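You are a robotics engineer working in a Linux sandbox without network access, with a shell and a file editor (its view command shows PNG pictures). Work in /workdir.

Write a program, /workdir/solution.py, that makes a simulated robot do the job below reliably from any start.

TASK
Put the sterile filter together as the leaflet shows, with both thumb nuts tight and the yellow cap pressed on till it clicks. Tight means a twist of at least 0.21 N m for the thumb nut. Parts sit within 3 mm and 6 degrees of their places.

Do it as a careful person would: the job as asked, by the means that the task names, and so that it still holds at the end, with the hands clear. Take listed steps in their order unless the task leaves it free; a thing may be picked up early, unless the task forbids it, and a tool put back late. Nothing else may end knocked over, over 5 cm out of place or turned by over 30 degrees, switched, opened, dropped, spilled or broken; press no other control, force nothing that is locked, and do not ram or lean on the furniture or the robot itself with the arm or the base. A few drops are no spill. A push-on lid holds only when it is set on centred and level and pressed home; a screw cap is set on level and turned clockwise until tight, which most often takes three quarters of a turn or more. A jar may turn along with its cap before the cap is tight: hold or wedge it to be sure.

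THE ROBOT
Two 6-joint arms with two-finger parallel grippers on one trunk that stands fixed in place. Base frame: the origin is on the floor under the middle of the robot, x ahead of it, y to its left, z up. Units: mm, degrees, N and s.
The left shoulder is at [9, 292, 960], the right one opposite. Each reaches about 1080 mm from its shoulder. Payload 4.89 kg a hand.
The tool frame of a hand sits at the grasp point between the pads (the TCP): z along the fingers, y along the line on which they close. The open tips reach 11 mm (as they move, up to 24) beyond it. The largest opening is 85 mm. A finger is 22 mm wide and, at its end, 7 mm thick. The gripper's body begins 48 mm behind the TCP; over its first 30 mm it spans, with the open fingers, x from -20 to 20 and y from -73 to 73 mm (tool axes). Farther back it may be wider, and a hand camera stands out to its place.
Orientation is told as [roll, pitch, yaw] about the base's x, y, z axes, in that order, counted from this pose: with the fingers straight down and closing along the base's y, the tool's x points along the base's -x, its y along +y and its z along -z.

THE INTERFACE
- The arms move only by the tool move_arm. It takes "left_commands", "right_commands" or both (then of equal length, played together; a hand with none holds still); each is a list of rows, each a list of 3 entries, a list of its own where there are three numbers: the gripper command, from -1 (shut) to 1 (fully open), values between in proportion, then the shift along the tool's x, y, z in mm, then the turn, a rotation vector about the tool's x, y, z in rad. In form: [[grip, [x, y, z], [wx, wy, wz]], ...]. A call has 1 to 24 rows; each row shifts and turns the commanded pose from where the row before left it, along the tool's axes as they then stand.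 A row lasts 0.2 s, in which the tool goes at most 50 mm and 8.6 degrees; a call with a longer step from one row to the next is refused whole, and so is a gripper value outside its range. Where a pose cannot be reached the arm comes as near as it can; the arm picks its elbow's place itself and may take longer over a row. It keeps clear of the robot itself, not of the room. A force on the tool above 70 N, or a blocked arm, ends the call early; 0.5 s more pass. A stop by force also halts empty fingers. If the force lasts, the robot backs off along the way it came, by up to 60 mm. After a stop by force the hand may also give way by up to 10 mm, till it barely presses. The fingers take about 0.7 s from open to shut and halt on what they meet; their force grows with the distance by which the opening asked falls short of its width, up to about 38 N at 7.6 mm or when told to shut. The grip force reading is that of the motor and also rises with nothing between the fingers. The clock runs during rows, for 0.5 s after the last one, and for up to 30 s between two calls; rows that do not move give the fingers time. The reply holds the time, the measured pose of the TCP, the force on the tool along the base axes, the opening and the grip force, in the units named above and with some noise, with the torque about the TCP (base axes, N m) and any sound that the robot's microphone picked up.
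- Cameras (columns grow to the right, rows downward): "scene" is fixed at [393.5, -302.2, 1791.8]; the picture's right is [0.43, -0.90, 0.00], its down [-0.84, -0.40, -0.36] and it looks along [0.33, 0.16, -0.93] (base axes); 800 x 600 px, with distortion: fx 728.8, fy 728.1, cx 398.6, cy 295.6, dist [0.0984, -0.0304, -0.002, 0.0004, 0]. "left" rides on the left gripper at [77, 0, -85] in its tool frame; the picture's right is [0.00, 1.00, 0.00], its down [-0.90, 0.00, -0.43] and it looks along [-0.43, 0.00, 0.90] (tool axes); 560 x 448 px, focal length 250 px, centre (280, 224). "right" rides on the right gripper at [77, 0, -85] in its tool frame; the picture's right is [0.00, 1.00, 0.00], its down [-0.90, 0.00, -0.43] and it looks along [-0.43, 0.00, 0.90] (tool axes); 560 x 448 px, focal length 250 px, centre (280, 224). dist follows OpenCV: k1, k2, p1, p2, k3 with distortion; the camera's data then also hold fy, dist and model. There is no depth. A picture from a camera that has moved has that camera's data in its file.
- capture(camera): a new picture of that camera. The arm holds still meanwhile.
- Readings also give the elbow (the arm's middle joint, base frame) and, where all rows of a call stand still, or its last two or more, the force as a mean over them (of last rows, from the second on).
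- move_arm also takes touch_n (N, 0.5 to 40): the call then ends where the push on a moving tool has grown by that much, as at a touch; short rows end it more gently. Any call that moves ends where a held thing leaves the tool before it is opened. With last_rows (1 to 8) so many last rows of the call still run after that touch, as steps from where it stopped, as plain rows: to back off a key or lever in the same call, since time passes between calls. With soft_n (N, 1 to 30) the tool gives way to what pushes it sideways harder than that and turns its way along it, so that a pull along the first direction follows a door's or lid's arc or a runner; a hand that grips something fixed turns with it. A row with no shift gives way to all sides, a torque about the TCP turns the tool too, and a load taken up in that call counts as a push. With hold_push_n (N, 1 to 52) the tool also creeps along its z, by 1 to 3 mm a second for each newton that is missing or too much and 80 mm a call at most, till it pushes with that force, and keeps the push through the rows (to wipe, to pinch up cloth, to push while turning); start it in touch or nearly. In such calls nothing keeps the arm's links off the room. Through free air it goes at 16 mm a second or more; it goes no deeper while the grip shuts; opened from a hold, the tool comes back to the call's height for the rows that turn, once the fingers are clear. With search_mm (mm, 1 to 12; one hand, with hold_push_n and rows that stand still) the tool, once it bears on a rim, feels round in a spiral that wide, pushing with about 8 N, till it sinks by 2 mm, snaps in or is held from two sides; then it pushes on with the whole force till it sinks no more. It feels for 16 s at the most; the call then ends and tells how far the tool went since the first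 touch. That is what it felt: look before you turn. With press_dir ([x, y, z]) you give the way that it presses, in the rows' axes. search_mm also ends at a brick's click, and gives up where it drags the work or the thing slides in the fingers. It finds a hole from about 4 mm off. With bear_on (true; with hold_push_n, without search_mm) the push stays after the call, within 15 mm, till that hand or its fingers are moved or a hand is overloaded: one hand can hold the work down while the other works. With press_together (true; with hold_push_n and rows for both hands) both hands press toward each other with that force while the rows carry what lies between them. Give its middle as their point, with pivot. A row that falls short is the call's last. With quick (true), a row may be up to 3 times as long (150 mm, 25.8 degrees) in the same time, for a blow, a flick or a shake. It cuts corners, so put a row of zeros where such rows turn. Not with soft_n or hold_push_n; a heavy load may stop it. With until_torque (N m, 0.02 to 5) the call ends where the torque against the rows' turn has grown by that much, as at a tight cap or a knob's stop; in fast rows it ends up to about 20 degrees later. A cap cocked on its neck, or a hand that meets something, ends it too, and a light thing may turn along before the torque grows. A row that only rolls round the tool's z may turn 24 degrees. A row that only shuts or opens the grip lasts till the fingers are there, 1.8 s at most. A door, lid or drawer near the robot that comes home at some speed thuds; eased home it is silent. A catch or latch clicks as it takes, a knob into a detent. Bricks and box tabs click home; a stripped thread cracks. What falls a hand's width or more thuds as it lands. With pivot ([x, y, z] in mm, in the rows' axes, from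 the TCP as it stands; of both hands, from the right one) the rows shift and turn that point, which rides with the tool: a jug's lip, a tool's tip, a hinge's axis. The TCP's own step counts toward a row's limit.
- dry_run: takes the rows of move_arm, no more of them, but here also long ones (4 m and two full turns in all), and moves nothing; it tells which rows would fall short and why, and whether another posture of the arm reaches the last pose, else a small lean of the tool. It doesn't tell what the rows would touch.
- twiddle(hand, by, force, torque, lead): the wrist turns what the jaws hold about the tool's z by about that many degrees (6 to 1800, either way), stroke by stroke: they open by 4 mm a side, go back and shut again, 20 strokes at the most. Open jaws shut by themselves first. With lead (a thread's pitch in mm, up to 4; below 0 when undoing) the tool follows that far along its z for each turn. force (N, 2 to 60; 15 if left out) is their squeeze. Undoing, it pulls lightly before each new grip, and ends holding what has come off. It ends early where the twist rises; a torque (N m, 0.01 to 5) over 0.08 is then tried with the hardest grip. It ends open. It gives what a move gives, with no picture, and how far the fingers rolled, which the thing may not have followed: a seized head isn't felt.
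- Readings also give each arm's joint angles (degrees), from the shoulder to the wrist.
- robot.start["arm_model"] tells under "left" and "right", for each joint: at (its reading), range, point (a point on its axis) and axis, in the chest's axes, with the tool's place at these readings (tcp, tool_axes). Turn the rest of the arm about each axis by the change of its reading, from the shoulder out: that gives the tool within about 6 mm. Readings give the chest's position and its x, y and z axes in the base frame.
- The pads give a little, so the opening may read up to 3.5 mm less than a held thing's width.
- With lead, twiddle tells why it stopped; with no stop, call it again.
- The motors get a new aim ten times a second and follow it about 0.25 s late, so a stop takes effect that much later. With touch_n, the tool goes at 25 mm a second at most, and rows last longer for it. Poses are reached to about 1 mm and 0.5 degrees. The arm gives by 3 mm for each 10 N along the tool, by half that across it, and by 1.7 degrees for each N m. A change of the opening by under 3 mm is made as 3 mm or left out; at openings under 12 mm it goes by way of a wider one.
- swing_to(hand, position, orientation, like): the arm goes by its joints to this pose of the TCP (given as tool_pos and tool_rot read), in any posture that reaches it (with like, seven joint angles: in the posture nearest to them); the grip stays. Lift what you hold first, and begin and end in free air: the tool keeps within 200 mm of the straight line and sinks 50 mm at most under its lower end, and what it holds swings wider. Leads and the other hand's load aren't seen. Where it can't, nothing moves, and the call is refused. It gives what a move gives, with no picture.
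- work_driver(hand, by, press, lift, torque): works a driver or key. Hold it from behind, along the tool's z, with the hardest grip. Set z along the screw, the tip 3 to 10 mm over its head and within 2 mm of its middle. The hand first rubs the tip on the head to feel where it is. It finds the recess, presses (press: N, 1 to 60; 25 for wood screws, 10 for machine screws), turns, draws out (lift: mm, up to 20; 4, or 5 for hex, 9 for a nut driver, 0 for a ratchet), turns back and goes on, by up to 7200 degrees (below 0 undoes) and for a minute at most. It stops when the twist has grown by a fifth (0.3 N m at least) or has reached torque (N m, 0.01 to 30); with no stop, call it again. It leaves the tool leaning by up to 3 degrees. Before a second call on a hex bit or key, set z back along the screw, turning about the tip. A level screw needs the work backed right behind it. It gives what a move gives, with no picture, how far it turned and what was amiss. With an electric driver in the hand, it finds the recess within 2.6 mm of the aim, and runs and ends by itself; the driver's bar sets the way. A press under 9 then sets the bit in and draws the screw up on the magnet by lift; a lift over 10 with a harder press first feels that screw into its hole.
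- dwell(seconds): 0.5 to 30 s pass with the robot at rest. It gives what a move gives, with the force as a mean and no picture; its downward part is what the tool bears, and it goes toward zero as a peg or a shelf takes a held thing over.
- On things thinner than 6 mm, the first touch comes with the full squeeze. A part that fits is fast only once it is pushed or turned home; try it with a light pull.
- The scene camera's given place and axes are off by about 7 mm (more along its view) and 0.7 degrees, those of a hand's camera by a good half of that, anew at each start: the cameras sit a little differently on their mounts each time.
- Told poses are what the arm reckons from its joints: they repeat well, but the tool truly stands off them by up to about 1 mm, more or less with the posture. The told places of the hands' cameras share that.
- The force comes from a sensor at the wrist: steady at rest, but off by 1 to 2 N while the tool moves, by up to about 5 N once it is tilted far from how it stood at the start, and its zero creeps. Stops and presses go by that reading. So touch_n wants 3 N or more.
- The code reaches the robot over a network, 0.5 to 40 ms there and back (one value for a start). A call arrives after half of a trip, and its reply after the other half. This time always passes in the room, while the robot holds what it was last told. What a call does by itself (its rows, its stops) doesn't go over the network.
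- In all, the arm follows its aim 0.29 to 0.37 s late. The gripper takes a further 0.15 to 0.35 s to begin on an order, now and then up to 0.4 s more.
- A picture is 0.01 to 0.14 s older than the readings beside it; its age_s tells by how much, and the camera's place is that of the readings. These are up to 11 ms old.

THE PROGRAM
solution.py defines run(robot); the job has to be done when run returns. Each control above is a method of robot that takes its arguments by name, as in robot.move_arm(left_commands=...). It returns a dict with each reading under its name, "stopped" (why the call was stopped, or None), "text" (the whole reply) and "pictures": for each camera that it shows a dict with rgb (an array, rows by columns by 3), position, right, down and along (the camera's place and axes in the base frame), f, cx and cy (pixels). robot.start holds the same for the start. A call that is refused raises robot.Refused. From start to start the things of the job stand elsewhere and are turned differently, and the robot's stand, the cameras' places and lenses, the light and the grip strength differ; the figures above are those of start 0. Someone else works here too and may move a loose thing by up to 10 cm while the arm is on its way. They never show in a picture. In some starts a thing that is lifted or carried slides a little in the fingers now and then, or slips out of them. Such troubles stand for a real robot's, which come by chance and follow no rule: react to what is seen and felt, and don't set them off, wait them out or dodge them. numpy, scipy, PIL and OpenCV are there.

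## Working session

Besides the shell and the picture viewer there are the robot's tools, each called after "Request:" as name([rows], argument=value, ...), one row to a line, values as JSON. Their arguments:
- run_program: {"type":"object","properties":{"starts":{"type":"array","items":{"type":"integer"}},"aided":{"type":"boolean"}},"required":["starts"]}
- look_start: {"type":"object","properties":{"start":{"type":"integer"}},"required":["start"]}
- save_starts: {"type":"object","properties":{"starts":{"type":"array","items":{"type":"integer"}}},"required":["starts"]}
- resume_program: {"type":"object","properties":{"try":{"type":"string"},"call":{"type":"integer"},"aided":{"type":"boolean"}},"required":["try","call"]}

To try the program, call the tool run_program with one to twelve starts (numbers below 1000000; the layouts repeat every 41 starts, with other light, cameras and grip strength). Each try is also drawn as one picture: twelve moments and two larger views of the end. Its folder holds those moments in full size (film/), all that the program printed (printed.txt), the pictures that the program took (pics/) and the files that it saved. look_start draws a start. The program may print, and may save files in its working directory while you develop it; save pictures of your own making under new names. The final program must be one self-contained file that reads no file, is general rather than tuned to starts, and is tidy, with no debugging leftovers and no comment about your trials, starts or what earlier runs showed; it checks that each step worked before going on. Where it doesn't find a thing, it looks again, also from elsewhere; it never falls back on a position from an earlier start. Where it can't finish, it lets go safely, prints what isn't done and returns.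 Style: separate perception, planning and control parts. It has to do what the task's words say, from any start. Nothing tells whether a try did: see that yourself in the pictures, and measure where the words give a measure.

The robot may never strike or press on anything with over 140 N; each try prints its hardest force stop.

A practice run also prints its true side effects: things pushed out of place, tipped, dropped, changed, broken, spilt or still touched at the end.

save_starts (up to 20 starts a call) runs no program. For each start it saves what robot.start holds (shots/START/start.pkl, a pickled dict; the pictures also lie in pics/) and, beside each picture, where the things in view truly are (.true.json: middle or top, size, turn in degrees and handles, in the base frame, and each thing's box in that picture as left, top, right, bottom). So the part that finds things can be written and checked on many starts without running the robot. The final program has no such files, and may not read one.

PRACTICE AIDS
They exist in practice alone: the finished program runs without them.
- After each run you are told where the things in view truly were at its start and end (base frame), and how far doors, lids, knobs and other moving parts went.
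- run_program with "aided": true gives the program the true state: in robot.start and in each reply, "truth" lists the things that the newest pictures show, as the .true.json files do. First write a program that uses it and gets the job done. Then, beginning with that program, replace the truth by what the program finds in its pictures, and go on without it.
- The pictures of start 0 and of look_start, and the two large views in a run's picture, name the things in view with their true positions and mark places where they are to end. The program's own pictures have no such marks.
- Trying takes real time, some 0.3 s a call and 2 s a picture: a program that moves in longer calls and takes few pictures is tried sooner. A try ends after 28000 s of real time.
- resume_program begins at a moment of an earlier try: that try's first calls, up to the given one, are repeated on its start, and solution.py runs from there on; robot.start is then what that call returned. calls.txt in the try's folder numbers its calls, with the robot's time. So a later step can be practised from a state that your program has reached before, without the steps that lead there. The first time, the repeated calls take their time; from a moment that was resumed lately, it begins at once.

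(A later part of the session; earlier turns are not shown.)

View /workdir/tmp/m.png

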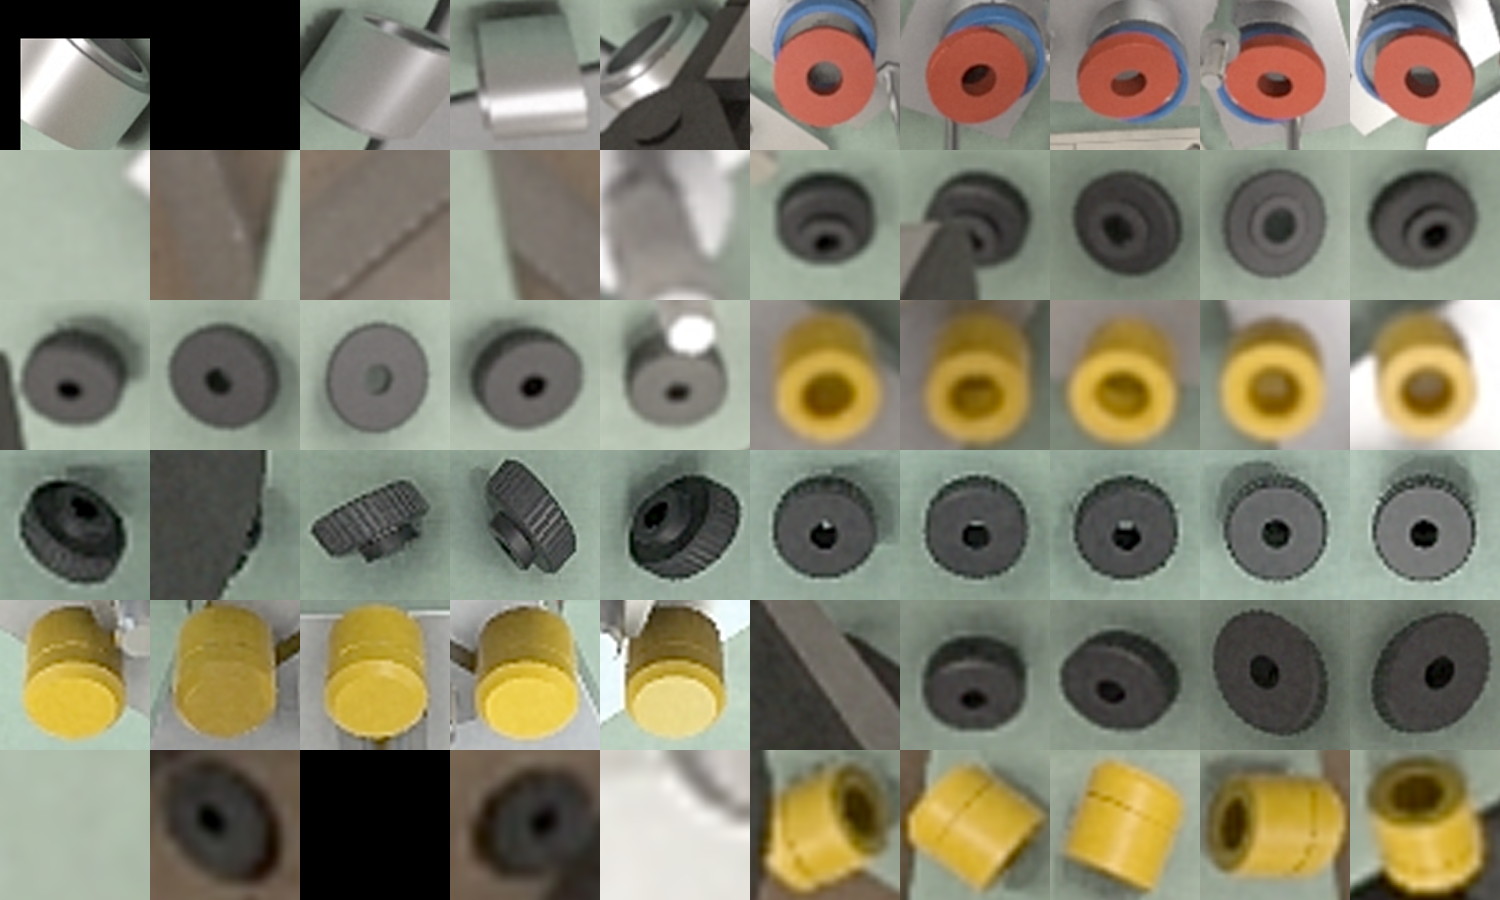

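```bash
cd /workdir; ls; wc -l src/*.py; cat build.sh; cat src/a_head.py src/b_view.py
```

```text
__pycache__
build.sh
cal0.py
cal1.py
common.py
dev.py
dims.py
e1.py
e2.py
e3.py
e4.py
e5.py
e6.py
inhand.py
lg.py
mont.py
ortho.py
pics
pp.sh
recorder.py
runs
sab1.py
sh.py
shots
solution.py
src
start0
tl.py
tmp
  117 src/a_head.py
  136 src/b_view.py
  217 src/c_find.py
  128 src/d_world.py
  434 src/e_plan.py
  120 src/f_control.py
  300 src/g_job.py
 1452 total
#!/bin/sh
cd /workdir; cat src/*.py recorder.py > solution.py; python3 -m py_compile solution.py && wc -l solution.py
"""Puts the sterile filter together.

Perception turns hand-camera pictures into poses, planning finds grasps and
collision-free ways, control moves the arms, and the job strings the steps together.
Units are mm, degrees, N and N m; heights of the filter count from the table top.
"""
import heapq
import itertools
from dataclasses import dataclass, field

import cv2
import numpy as np
from scipy import ndimage
from scipy.optimize import least_squares
from scipy.spatial import ConvexHull
from scipy.spatial.transform import Rotation


# ======================================================================================
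# Dimensions
# ======================================================================================

@dataclass(frozen=True)
class Kind:
    """The shape and look of a part, and where it is seated."""
    name: str
    width: float        # across the fingers; the diameter of a round part
    length: float
    height: float       # of the main body
    colour: str
    seat: float         # height of its underside in the finished filter

    @property
    def is_round(self):
        return self.length == self.width


BASE = Kind("base", 100, 160, 14, "metal", 0)
DISC = Kind("support disc", 46, 46, 14, "beige", 40)
RING = Kind("membrane ring", 56, 56, 14, "blue", 48)
BARREL = Kind("barrel", 56, 56, 55, "metal", 57)
SEAL = Kind("seal", 54, 54, 14, "red", 109)
PLATE = Kind("head plate", 56, 148, 10, "metal", 123)
NUT = Kind("thumb nut", 30, 30, 16, "black", 133)
CAP = Kind("cap", 20, 20, 18, "yellow", 139)
ORDER = (DISC, RING, BARREL, SEAL, PLATE, NUT, NUT, CAP)

CUP_RADIUS, CUP_HEIGHT = 31.0, 43.0
DRAIN_RADIUS, DRAIN_HEIGHT = 3.5, 40.0
STUD_OFFSET, STUD_HEIGHT, COLLAR_RADIUS = 60.0, 147.0, 8.0
PLATE_CHAMFER, PLATE_HOLE_RADIUS, NIPPLE_HEIGHT = 12.0, 4.75, 28.0
THREAD_PITCH, THREAD_START = 1.25, 140.0
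LEAFLET_WIDTH, LEAFLET_DEPTH, LEAFLET_HEIGHT, LEAFLET_LEAN = 420.0, 193.0, 265.0, 135.0
BENCH_HEIGHT = 740.0    # the standard height; the true one is measured with the camera

CAMERA_PLACE = np.array([77.0, 0.0, -83.6])
CAMERA_AXES = np.array([[0, -0.90259, -0.4305], [1, 0, 0], [0, -0.4305, 0.90259]])
UP = np.array([0.0, 0.0, 1.0])


class Trouble(Exception):
    """A step did not work."""


def about_z(degrees):
    c, s = np.cos(np.radians(degrees)), np.sin(np.radians(degrees))
    return np.array([[c, -s, 0], [s, c, 0], [0, 0, 1]])


def wrapped(degrees, period=360):
    return (degrees + period / 2) % period - period / 2


def fingertip_reach(opening):
    """How far the fingertips stand out beyond the TCP at this opening."""
    return np.sqrt(57.15 ** 2 - (opening / 2 - 5) ** 2) - 32.85


def box_corners(xs, ys, zs):
    return np.array(list(itertools.product(xs, ys, zs)), float)


def circle(radius, height, count=48):
    angles = np.arange(count) * 2 * np.pi / count
    return np.c_[radius * np.cos(angles), radius * np.sin(angles), np.full(count, height)]


@dataclass
class Frame:
    """A rigid pose. A part's frame sits under its middle, with x along its length."""
    origin: np.ndarray
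    axes: np.ndarray = field(default_factory=lambda: np.eye(3))

    @staticmethod
    def upright(x, y, z, yaw=0.0):
        return Frame(np.array([x, y, z], float), about_z(yaw))

    @property
    def yaw(self):
        return np.degrees(np.arctan2(self.axes[1, 0], self.axes[0, 0]))

    def outer(self, points):
        return np.asarray(points, float) @ self.axes.T + self.origin

    def inner(self, points):
        return (np.asarray(points, float) - self.origin) @ self.axes

    def inverse(self):
        return Frame(-self.origin @ self.axes, self.axes.T)

    def __matmul__(self, other):
        return Frame(self.outer(other.origin), self.axes @ other.axes)

    def nudged(self, step):
        """Shifted by step[:3] and turned by step[3:], both in its own axes."""
        turn = Rotation.from_rotvec(np.radians(step[3:])).as_matrix()
        return self @ Frame(np.asarray(step[:3], float), turn)


# ======================================================================================
# Perception
# ======================================================================================

TABLE_GREENNESS = 0.12  # by how much the table is greener than grey, in log colour


def ramp(value, zero, one):
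    return np.clip((value - zero) / (one - zero), 0, 1)


def sample(image, pixels):
    return ndimage.map_coordinates(image, [pixels[..., 1], pixels[..., 0]], order=1, mode="constant")


class Camera:
    """A hand camera: how it truly sits on its hand, and how it renders the table's green."""

    def __init__(self):
        self.error = np.zeros(6)
        self.calibrated = False
        self.table_hue = None

    def mount(self, error=None):
        return Frame(CAMERA_PLACE, CAMERA_AXES).nudged(self.error if error is None else error)


class View:
    """A picture from a hand camera, with its geometry and colour maps."""

    def __init__(self, camera, picture, tcp, opening):
        self.camera, self.opening = camera, opening
        self.rgb = np.asarray(picture["rgb"])
        self.focal, self.centre = picture["f"], np.array([picture["cx"], picture["cy"]])
        told = np.array([picture["right"], picture["down"], picture["along"]]).T
        axes = Rotation.from_matrix(told @ CAMERA_AXES.T).as_matrix()
        self.tool = Frame(np.array(tcp, float), axes)
        self._read_colours()

    def eye(self, error=None):
        return self.tool @ self.camera.mount(error)

    def project(self, points, error=None):
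        local = self.eye(error).inner(points)
        return self.centre + self.focal * local[..., :2] / np.maximum(local[..., 2:], 1.0)

    def scale(self, point):
        """Pixels per mm at a point."""
        return self.focal / max(self.eye().inner(point)[2], 1.0)

    def clear(self, solids=()):
        """1 where neither the hand nor any of these convex solids is in the picture."""
        hand = [self.tool.outer(box) for box in hand_boxes(self.opening)]
        return self._outside(hand, 2 if self.camera.calibrated else 12) * self._outside(solids, 2)

    def _outside(self, solids, margin):
        mask = np.ones(self.rgb.shape[:2], np.uint8)
        for corners in solids:
            pixels = np.clip(self.project(corners), -20000, 20000)
            cv2.fillConvexPoly(mask, cv2.convexHull(pixels.round().astype(np.int32)), 0)
        return np.float32(cv2.erode(mask, np.ones((3, 3)), iterations=margin))

    def from_above(self, images, grid, height):
        """The images as they fall on a grid of (x, y) places at this height."""
        pixels = self.project(np.dstack([grid, np.full(grid.shape[:2], height)]))
        pixels = np.clip(pixels, -9, 9999).astype(np.float32)
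        return [cv2.remap(image, pixels, None, cv2.INTER_LINEAR) for image in images]

    def _read_colours(self):
        """Greenness, warmth and brightness against the table's, which takes out the colour cast."""
        red, green, blue = cv2.split(np.log(cv2.GaussianBlur(self.rgb.astype(np.float32), (0, 0), 1) + 8))
        hue = np.dstack([green - (red + blue) / 2, red - blue])
        light = (red + green + blue) / 3
        hues = hue[self.clear() > 0][::7]
        table = self.camera.table_hue
        if table is None:
            table = np.median(hues[abs(hues[:, 0] - np.percentile(hues[:, 0], 91)) < 0.02], axis=0)
        for _ in range(3):
            alike = (abs(hues - table) < (0.04, 0.08)).all(axis=1)
            if alike.mean() > 0.03:
                table = np.median(hues[alike], axis=0)
        if self.camera.table_hue is None:
            self.camera.table_hue = table
        self.table_hue = table
        self.greenness, self.warmth = cv2.split(hue - table)
        weight = cv2.resize(self.likeness("green"), None, fx=0.125, fy=0.125, interpolation=cv2.INTER_AREA) ** 4
        coarse = cv2.resize(light, weight.shape[::-1], interpolation=cv2.INTER_AREA)
        overall = (weight * coarse).sum() / (weight.sum() + 1e-6)
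        nearby = ((cv2.GaussianBlur(weight * coarse, (0, 0), 3) + 0.01 * overall)
                  / (cv2.GaussianBlur(weight, (0, 0), 3) + 0.01))
        self.table_light = cv2.resize(nearby, light.shape[::-1])
        self.brightness = light - self.table_light

    def likeness(self, colour):
        """How much each pixel is of this colour, from 0 to 1."""
        greenness, warmth = self.greenness, self.warmth
        if colour == "green":
            return ramp(greenness, -0.09, -0.035) * ramp(greenness, 0.25, 0.15) * ramp(abs(warmth), 0.24, 0.14)
        if colour == "metal":
            return ramp(greenness, -0.035, -0.09) * ramp(abs(warmth), 0.24, 0.14) * ramp(self.brightness, -0.8, -0.55)
        if colour == "black":
            return ramp(greenness, -0.02, -0.07) * ramp(abs(warmth), 0.4, 0.25) * ramp(self.brightness, -0.4, -0.7)
        if colour == "beige":
            return (ramp(warmth, 0.12, 0.24) * ramp(warmth, 0.8, 0.6) * ramp(greenness, -0.2, -0.12)
                    * ramp(self.brightness, -0.7, -0.4))
        if colour == "blue":
            return ramp(warmth, -0.12, -0.3)
        if colour == "red":
            return ramp(warmth, 0.5, 0.8) * ramp(greenness, -0.2, -0.32)
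        return ramp(warmth, 0.6, 0.9) * ramp(greenness, -0.08, 0.04)

    def contrast(self, colour):
        """A map that drops by about 1 across the outline of a thing of this colour.

        It is linear in the pixel values, so blur does not shift the outline.
        """
        cast, warm = self.table_hue[0] - TABLE_GREENNESS, self.table_hue[1] / 2 + 0.01
        mix = {"metal": (4.2, -8.4, 4.2), "black": (-0.55, -0.55, -0.55), "beige": (3.5, -1.5, -2),
               "blue": (-0.5, -1, 1.5), "red": (1.2, -1.2, 0), "yellow": (0.8, 0, -0.8)}[colour]
        balanced = np.float32(mix * np.exp([-warm, -cast, warm]))
        return ((self.rgb + np.float32(8)) @ balanced) * np.exp(-self.table_light)


def hand_boxes(opening):
    """Convex solids, in the tool frame, that cover the hand as its own camera sees it."""
    tip, half = fingertip_reach(opening), opening / 2
    boxes = [box_corners((-20, 20), (-32, 32), (-85, -52))]
    for side in (-1, 1):
        pad = box_corners((-11, 11), (side * half, side * (half + 8)), (tip - 38, tip))
        back = box_corners((-11, 11), (side * (half + 15),), (tip - 38, tip - 8))
        knuckle = box_corners((-15, 15), (side * half, side * (half + 31)), (tip - 60, tip - 40))
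        root = box_corners((-20, 20), (side * 4, side * 60), (-85,))
        boxes += [np.r_[pad, back], np.r_[knuckle, root]]
    return boxes
```

```bash
cd /workdir; cat src/c_find.py src/d_world.py
```

```text
def polygon(kind):
    """The corners of a part as seen from above, counter-clockwise."""
    if kind.is_round:
        return circle(kind.width / 2, 0, 16)[:, :2]
    x, y = kind.length / 2, kind.width / 2
    cut = PLATE_CHAMFER if kind is PLATE else 0
    half = [(x, y - cut), (x - cut, y), (cut - x, y), (-x, y - cut)] if cut else [(x, y), (-x, y)]
    return np.r_[half, -np.array(half)]


def prism(corners, low, high):
    return np.r_[np.c_[corners, np.full(len(corners), low)], np.c_[corners, np.full(len(corners), high)]]


def post(radius, low, high, x=0.0):
    return prism(circle(radius, 0, 12)[:, :2] + (x, 0), low, high)


def plan_grid(low, high, step):
    xs, ys = (np.arange(low[i], high[i] + step, step) for i in (0, 1))
    return np.dstack(np.meshgrid(xs, ys, indexing="ij"))


def depth_outside(kind, points):
    """How far points in a part's frame lie outside its footprint; below 0 inside it."""
    if kind.is_round:
        return np.hypot(points[..., 0], points[..., 1]) - kind.width / 2
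    return box_distance(abs(points[..., :2]) - (kind.length / 2, kind.width / 2))


def box_distance(excess):
    """The distance from a box, given by how much a point exceeds it along each axis."""
    return np.linalg.norm(np.maximum(excess, 0), axis=-1) + np.minimum(excess.max(axis=-1), 0)


def mean_under(image, seen, stencil, least_seen):
    """The mean of the seen part of an image under a stencil, at each place."""
    stencil = np.float32(stencil / stencil.sum())
    total, share = (cv2.filter2D(layer, -1, stencil, borderType=cv2.BORDER_CONSTANT) for layer in (image * seen, seen))
    return total / np.maximum(share, least_seen)


def spot(view, kind, low, high, underside, hidden=()):
    """Likely places of an upright part between two corners (x, y), as (score, frame), best first."""
    step = 2.0 if kind.is_round else 3.0
    grid = plan_grid(np.subtract(low, kind.length), np.add(high, kind.length), step)
    green = view.likeness("green")
    own = 1 - green if kind is BASE else view.likeness(kind.colour)
    height = underside + kind.height * (1 if kind.colour == "metal" else 0.55)
    own, green, seen = view.from_above([own, green, view.clear(hidden)], grid, height)
    if kind is RING:
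        own = cv2.dilate(own, np.ones((3, 3)))
    span = step * np.ceil((np.hypot(kind.length, kind.width) / 2 + 16) / step)
    around = plan_grid((-span, -span), (span, span), step)
    yaws = [0] if kind.is_round else range(0, 180, 4)
    scores = []
    for yaw in yaws:
        outside = depth_outside(kind, around @ about_z(yaw)[:2, :2])
        body, border = outside < -1, (outside > 2) & (outside < 13)
        if kind in (RING, BARREL):
            body, border = body & (outside > -8), border | (outside < -13)
        match = mean_under(own, seen, body, 0.7) - mean_under(own, seen, border, 0.4)
        scores.append(match * ramp(mean_under(green, seen, border, 0.4), -0.2, 0.4))
    best, turn = np.max(scores, axis=0), np.argmax(scores, axis=0)
    peaks = (best == ndimage.maximum_filter(best, int(kind.width / step))) & (best > 0.45)
    peaks &= ((grid >= low) & (grid <= high)).all(axis=2)
    found = [(best[i, j], Frame.upright(*grid[i, j], underside, yaws[turn[i, j]])) for i, j in np.argwhere(peaks)]
    return sorted(found, key=lambda item: -item[0])


# The rims that make a part's outline, as (inset from its footprint, height): the top one, and the
# lower one that shows on the near side or, of the barrel, the bore. The edges are rounded.
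RIMS = {BASE: [(0, 14)], PLATE: [(-0.4, 9.4)], BARREL: [(-0.2, 54.3), (9.1, 53.8)],
        DISC: [(0.2, 13.7), (0.7, 0.9)], RING: [(0.2, 14), (1, 0.6)], SEAL: [(0.5, 13), (1.4, 2.8)],
        NUT: [(0, 14.5), (0, 6.4)], CAP: [(0.7, 16.3), (0.5, 0.5)]}


def outline(kind, eye):
    """Points on a part's outline and the way out of it there, in the part's frame.

    Upright metal faces mirror the table, so metal parts show only the outline of their top.
    """
    if kind.is_round:
        normals = circle(1, 0)
        edge = normals * kind.width / 2
    else:
        corners = np.c_[polygon(kind), np.zeros(len(polygon(kind)))]
        edge, normals = [], []
        for a, b in zip(corners, np.roll(corners, -1, axis=0)):
            length = np.linalg.norm(b - a)
            for share in np.linspace(4, length - 4, int(length / 4)) / length:
                edge.append(a + (b - a) * share)
                normals.append(np.cross(b - a, UP) / length)
        edge, normals = np.array(edge), np.array(normals)
    rims = [edge - inset * normals + height * UP for inset, height in RIMS[kind]]
    if kind is BARREL:
        return np.concatenate(rims), np.r_[normals, -normals]
    near_side = ((eye - edge) * normals).sum(axis=1, keepdims=True) > 0
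    return np.where(near_side, rims[-1], rims[0]), normals


@dataclass
class Fit:
    frame: Frame
    support: float      # the share of the visible outline that lies on an edge in the picture
    visible: float      # the share of the outline that is visible
    doubt: np.ndarray   # the standard error of each fitted quantity


def fit_outline(views, kind, frame, hidden=(), free=None, reach=6.0, stiffness=0.02):
    """Moves a part's frame along the free axes of Frame.nudged till its outline lies on the edges."""
    free = free or ((0, 1) if kind.is_round else (0, 1, 5))
    moves = np.eye(6)[list(free)]
    layers = [(view, cv2.GaussianBlur(view.contrast(kind.colour), (0, 0), 0.7), view.clear(hidden)) for view in views]
    total = np.zeros(len(free))
    finest = 1.5 if views[0].camera.calibrated else 4.0
    for window in np.geomspace(reach, finest, 5).tolist() + [finest] * 3:
        slopes, offsets, weights, seen = (np.concatenate(column) for column in zip(
            *(edge_offsets(*layer, kind, frame, moves, window) for layer in layers)))
        weights = weights / (1 + (2 * offsets / window) ** 2)
        normal = slopes.T @ (slopes * weights[:, None]) + np.eye(len(free)) * stiffness
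        step = np.linalg.solve(normal, slopes.T @ (weights * offsets) * 1.3 - stiffness * total)
        total += step
        frame = frame.nudged(step @ moves)
    support = ((weights > 0.3) & (abs(offsets) < 0.6 * finest)).sum() / max(seen.sum(), 1)
    return Fit(frame, support, seen.mean(), np.sqrt(np.diag(np.linalg.inv(normal))))


def edge_offsets(view, contrast, clear, kind, frame, moves, window):
    """For each outline point: its pixel shift per move, the way to the edge, the edge's strength, its visibility."""
    points, normals = outline(kind, frame.inner(view.eye().origin))
    pixels = view.project(frame.outer(points))
    along = view.project(frame.outer(points + 0.1 * np.cross(UP, normals))) - pixels
    along /= np.linalg.norm(along, axis=1, keepdims=True) + 1e-9
    out = along[:, ::-1] * (-1, 1)
    steps = np.arange(-np.ceil(2.5 * window), np.ceil(2.5 * window) + 0.1, 0.5)
    lines = pixels[:, None] + steps[:, None] * out[:, None]
    profile = np.mean([sample(contrast, lines + side * along[:, None]) for side in (-2, -1, 0, 1, 2)], axis=0)
    middles = (steps[1:] + steps[:-1]) / 2
    drop = np.maximum(-np.diff(profile), 0)
    near = np.exp(-0.5 * (middles / window) ** 2)
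    offsets = (drop ** 2 * near) @ middles / ((drop ** 2) @ near + 1e-9)
    seen = np.all([sample(clear, pixels + side * out) > 0.99 for side in (-3, 0, 3)], axis=0)
    strength = ramp(-np.diff(profile) @ near, 0.12, 0.45) * seen
    slopes = [((view.project(frame.nudged(0.1 * move).outer(points)) - pixels) * out).sum(axis=1) / 0.1
              for move in moves]
    return np.array(slopes).T, offsets, strength, seen


def leaflet_corners(frame):
    profile = [(0, 0), (LEAFLET_LEAN, LEAFLET_HEIGHT), (LEAFLET_DEPTH, 0)]
    return frame.outer([(x, side * LEAFLET_WIDTH / 2, z) for x, z in profile for side in (-1, 1)])


def find_table(views, height):
    """The table's two corners (x, y) and the frame under the middle of the leaflet's front edge."""
    step = 4.0
    grid = plan_grid((300, -1000), (1500, 600), step)
    layers = [view.from_above([view.likeness("green") * view.clear()], grid, height)[0] for view in views]
    green = cv2.morphologyEx(np.uint8(np.max(layers, axis=0) > 0.6), cv2.MORPH_OPEN, np.ones((3, 3)))
    count, labels, stats, _ = cv2.connectedComponentsWithStats(green)
    if count < 2 or stats[1:, cv2.CC_STAT_AREA].max() * step ** 2 < 300 ** 2:
        raise Trouble("the green table is not in view")
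    green = np.float32(labels == 1 + stats[1:, cv2.CC_STAT_AREA].argmax())
    rows, columns = (np.flatnonzero(green.sum(axis=axis) * step > 70) for axis in (1, 0))
    low, high = grid[rows[0], columns[0]], grid[rows[-1], columns[-1]]

    on_table = np.float32(((grid >= low) & (grid <= high)).all(axis=2))
    around = plan_grid((-280, -280), (280, 280), step)
    best = (0.5, None)
    for yaw in range(-30, 31, 2):
        local = around @ about_z(yaw)[:2, :2]
        outside = box_distance(abs(local - (30, 0)) - (30, LEAFLET_WIDTH / 2))
        border = (outside > 0) & (outside < 16) & (local[..., 0] < 60)
        body = (outside < 0) & (outside > -16)
        score = (mean_under(green, on_table, border, 0.8) - mean_under(green, on_table, body, 0.8)) * on_table
        if score.max() > best[0]:
            best = (score.max(), Frame.upright(*grid.reshape(-1, 2)[score.argmax()], height, yaw))
    return low, high, best[1]


def find_drain(view, base, hidden):
    """The pixel of the dark drain hole in the middle of the base's cup, or None."""
    expected = base.outer([0, 0, DRAIN_HEIGHT])
    grid = plan_grid(expected[:2] - 12, expected[:2] + 12, 0.25)
    grey, seen = view.from_above([view.rgb.mean(axis=2, dtype=np.float32), view.clear(hidden)], grid, expected[2])
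    if seen.min() < 0.99:
        return None
    centre = grid.reshape(-1, 2)[(cv2.GaussianBlur(grey, (0, 0), 7) - cv2.GaussianBlur(grey, (0, 0), 18)).argmin()]
    for _ in range(3):
        radius = np.linalg.norm(grid - centre, axis=2)
        floor, hole = np.median(grey[abs(radius - DRAIN_RADIUS - 3) < 1]), np.median(grey[radius < 1.5])
        if hole > 0.8 * floor:
            return None
        darkness = ramp((floor - grey) / (floor - hole), 0.3, 0.75) * (radius < DRAIN_RADIUS + 2.5)
        centre = np.tensordot(darkness, grid) / darkness.sum()
    return view.project([*centre, expected[2]])


def calibrate(camera, sightings, points_known):
    """Sets the camera's mounting error from (view, point, pixel) sightings.

    Returns how far the points truly lie from where they were thought, and each miss in pixels.
    """
    spread = np.repeat([4.0, 0.4, 0.01 if points_known else 20.0], 3)
    noise = 0.6 if points_known else 0.2

    def residuals(values):
        misses = [view.project(point + values[6:], values[:6]) - pixel for view, point, pixel in sightings]
        return np.r_[np.ravel(misses) / noise, values / spread]

    solution = least_squares(residuals, np.zeros(9), x_scale=spread)
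    solution = least_squares(residuals, solution.x, x_scale=spread, loss="cauchy", f_scale=2.5)
    camera.error, camera.calibrated = solution.x[:6], True
    return solution.x[6:], np.linalg.norm(solution.fun[:-9].reshape(-1, 2), axis=1) * noise


PLATE_PLAY = 2.0
LEAST_SCORE = {BASE: 0.6, PLATE: 0.72, RING: 0.45}


@dataclass(eq=False)
class Part:
    kind: Kind
    frame: Frame = None     # None while it is in a hand or its place is unknown
    offset: float = 0.0     # of its seat along the base
    fitted: bool = False

    def features(self):
        """The convex solids that stand out above the main body, in the part's frame."""
        if self.kind is PLATE:
            return [post(11, 10, NIPPLE_HEIGHT)]
        if self.kind is BASE:
            nozzle = box_corners((-5, 5), (-54, 54), (22, 34))
            studs = [post(COLLAR_RADIUS, 14, STUD_HEIGHT, x) for x in (-STUD_OFFSET, STUD_OFFSET)]
            return studs + [post(CUP_RADIUS, 14, CUP_HEIGHT), nozzle]
        return []

    def shape(self):
        return [prism(polygon(self.kind), 0, self.kind.height)] + self.features()


class World:
    """What is known of the table and the things on it."""

    def __init__(self):
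        self.height = BENCH_HEIGHT
        self.low = self.high = self.leaflet = None
        self.base = Part(BASE)
        self.parts = [Part(kind) for kind in ORDER]
        self.plate = self.parts[ORDER.index(PLATE)]
        for nut, side in zip((part for part in self.parts if part.kind is NUT), (-1, 1)):
            nut.offset = side * STUD_OFFSET

    def placed(self):
        return [part for part in [self.base] + self.parts if part.frame is not None]

    def solids(self, *without):
        """The things on the table as convex solids."""
        solids = [part.frame.outer(solid) for part in self.placed() if part not in without for solid in part.shape()]
        return solids + ([] if self.leaflet is None else [leaflet_corners(self.leaflet)])

    def studs(self):
        return [self.base.frame.outer(stud) for stud in self.base.features()[:2]]

    def seat(self, part):
        return self.base.frame @ Frame.upright(part.offset, 0, part.kind.seat)

    def map_table(self, views):
        self.low, self.high, self.leaflet = find_table(views, self.height)

    def measure(self, part, views, frame, reach=6.0):
        """The fit of a part that stands on the table near this frame."""
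        hidden = self.solids(part) + [frame.outer(solid) for solid in part.features()]
        return fit_outline(views, part.kind, frame, hidden, reach=reach)

    def sight(self, part, views, near=None, within=140.0):
        """The frame of a part that stands on the table in any of these views, or None."""
        low, high = self.low - 2, self.high + 2
        if near is not None:
            low, high = np.maximum(low, near.origin[:2] - within), np.minimum(high, near.origin[:2] + within)
        leaflet = self.solids(*self.placed())
        others = [other for other in self.placed() if other is not part and not other.fitted]
        best = (0.0, None)
        for view in views if (low < high).all() else []:
            for score, frame in spot(view, part.kind, low, high, self.height, leaflet)[:4]:
                taken = any(depth_outside(other.kind, other.frame.inner(frame.origin)) < 5 for other in others)
                if taken or score < LEAST_SCORE.get(part.kind, 0.6):
                    continue
                fit = self.measure(part, [view], frame)
                merit = score + fit.support * fit.visible + 0.3 * min(view.scale(frame.origin), 1.0)
                if near is not None:
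                    merit -= np.linalg.norm(frame.origin[:2] - near.origin[:2]) / 300
                if fit.support > 0.55 and fit.visible > 0.4 and merit > best[0]:
                    best = (merit, fit.frame)
        return best[1]

    def calibrate_on_base(self, views):
        """Calibrates the views' camera and measures the table's height. False if the views disagree."""
        base, sightings = self.base, []
        drain = base.frame.outer([0, 0, DRAIN_HEIGHT])
        for view in views:
            frame = base.frame if view.camera.calibrated else self.sight(base, [view], base.frame)
            pixel = frame and find_drain(view, frame, [frame.outer(stud) for stud in base.features()[:2]])
            if pixel is not None:
                sightings.append((view, drain, pixel))
        if len(sightings) < 6:
            return False
        shift, misses = calibrate(views[0].camera, sightings, points_known=False)
        dbg("calib", len(views), misses, drain + shift, views[0].camera.error)
        if (misses < 0.6).sum() < max(6, len(misses) - 2):
            return False
        self.height += shift[2]
        base.frame = self.measure(base, views, Frame(base.frame.origin + shift, base.frame.axes)).frame
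        return True

    def track(self, view):
        """Follows the loose parts that this view shows well; those that are gone become unknown."""
        for part in [part for part in self.parts if part.frame is not None and not part.fitted]:
            if view.scale(part.frame.origin) > 0.7:
                fit = self.measure(part, [view], part.frame)
                if fit.visible > 0.85 and fit.support < 0.25:
                    part.frame = self.sight(part, [view], part.frame)

    def follow_filter(self, view, hidden):
        """Corrects the filter's place from a view from above. False if it is not about where it was."""
        mark = self.plate if self.plate.fitted else self.base
        hidden = hidden + self.solids(mark) + [mark.frame.outer(solid) for solid in mark.features()]
        fit = fit_outline([view], mark.kind, mark.frame, hidden, stiffness=0.5)
        dbg("filter", fit.frame.origin[:2], "%.2f %.2f %.2f" % (fit.frame.yaw, fit.support, fit.visible), fit.doubt)
        if fit.support < 0.7 or fit.doubt.max() > 0.7:
            return False
        ends = [[-STUD_OFFSET, 0, 0], [STUD_OFFSET, 0, 0]]
        if mark is self.base or np.linalg.norm(fit.frame.outer(ends) - mark.frame.outer(ends), axis=1).max() > PLATE_PLAY:
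            self.move_filter(Frame.upright(*fit.frame.origin[:2], self.height, fit.frame.yaw))
        return True

    def move_filter(self, frame):
        yaw = self.base.frame.yaw
        self.base.frame = Frame.upright(*frame.origin, yaw + wrapped(frame.yaw - yaw, 180))
        for part in self.parts:
            if part.fitted:
                part.frame = self.seat(part)
```

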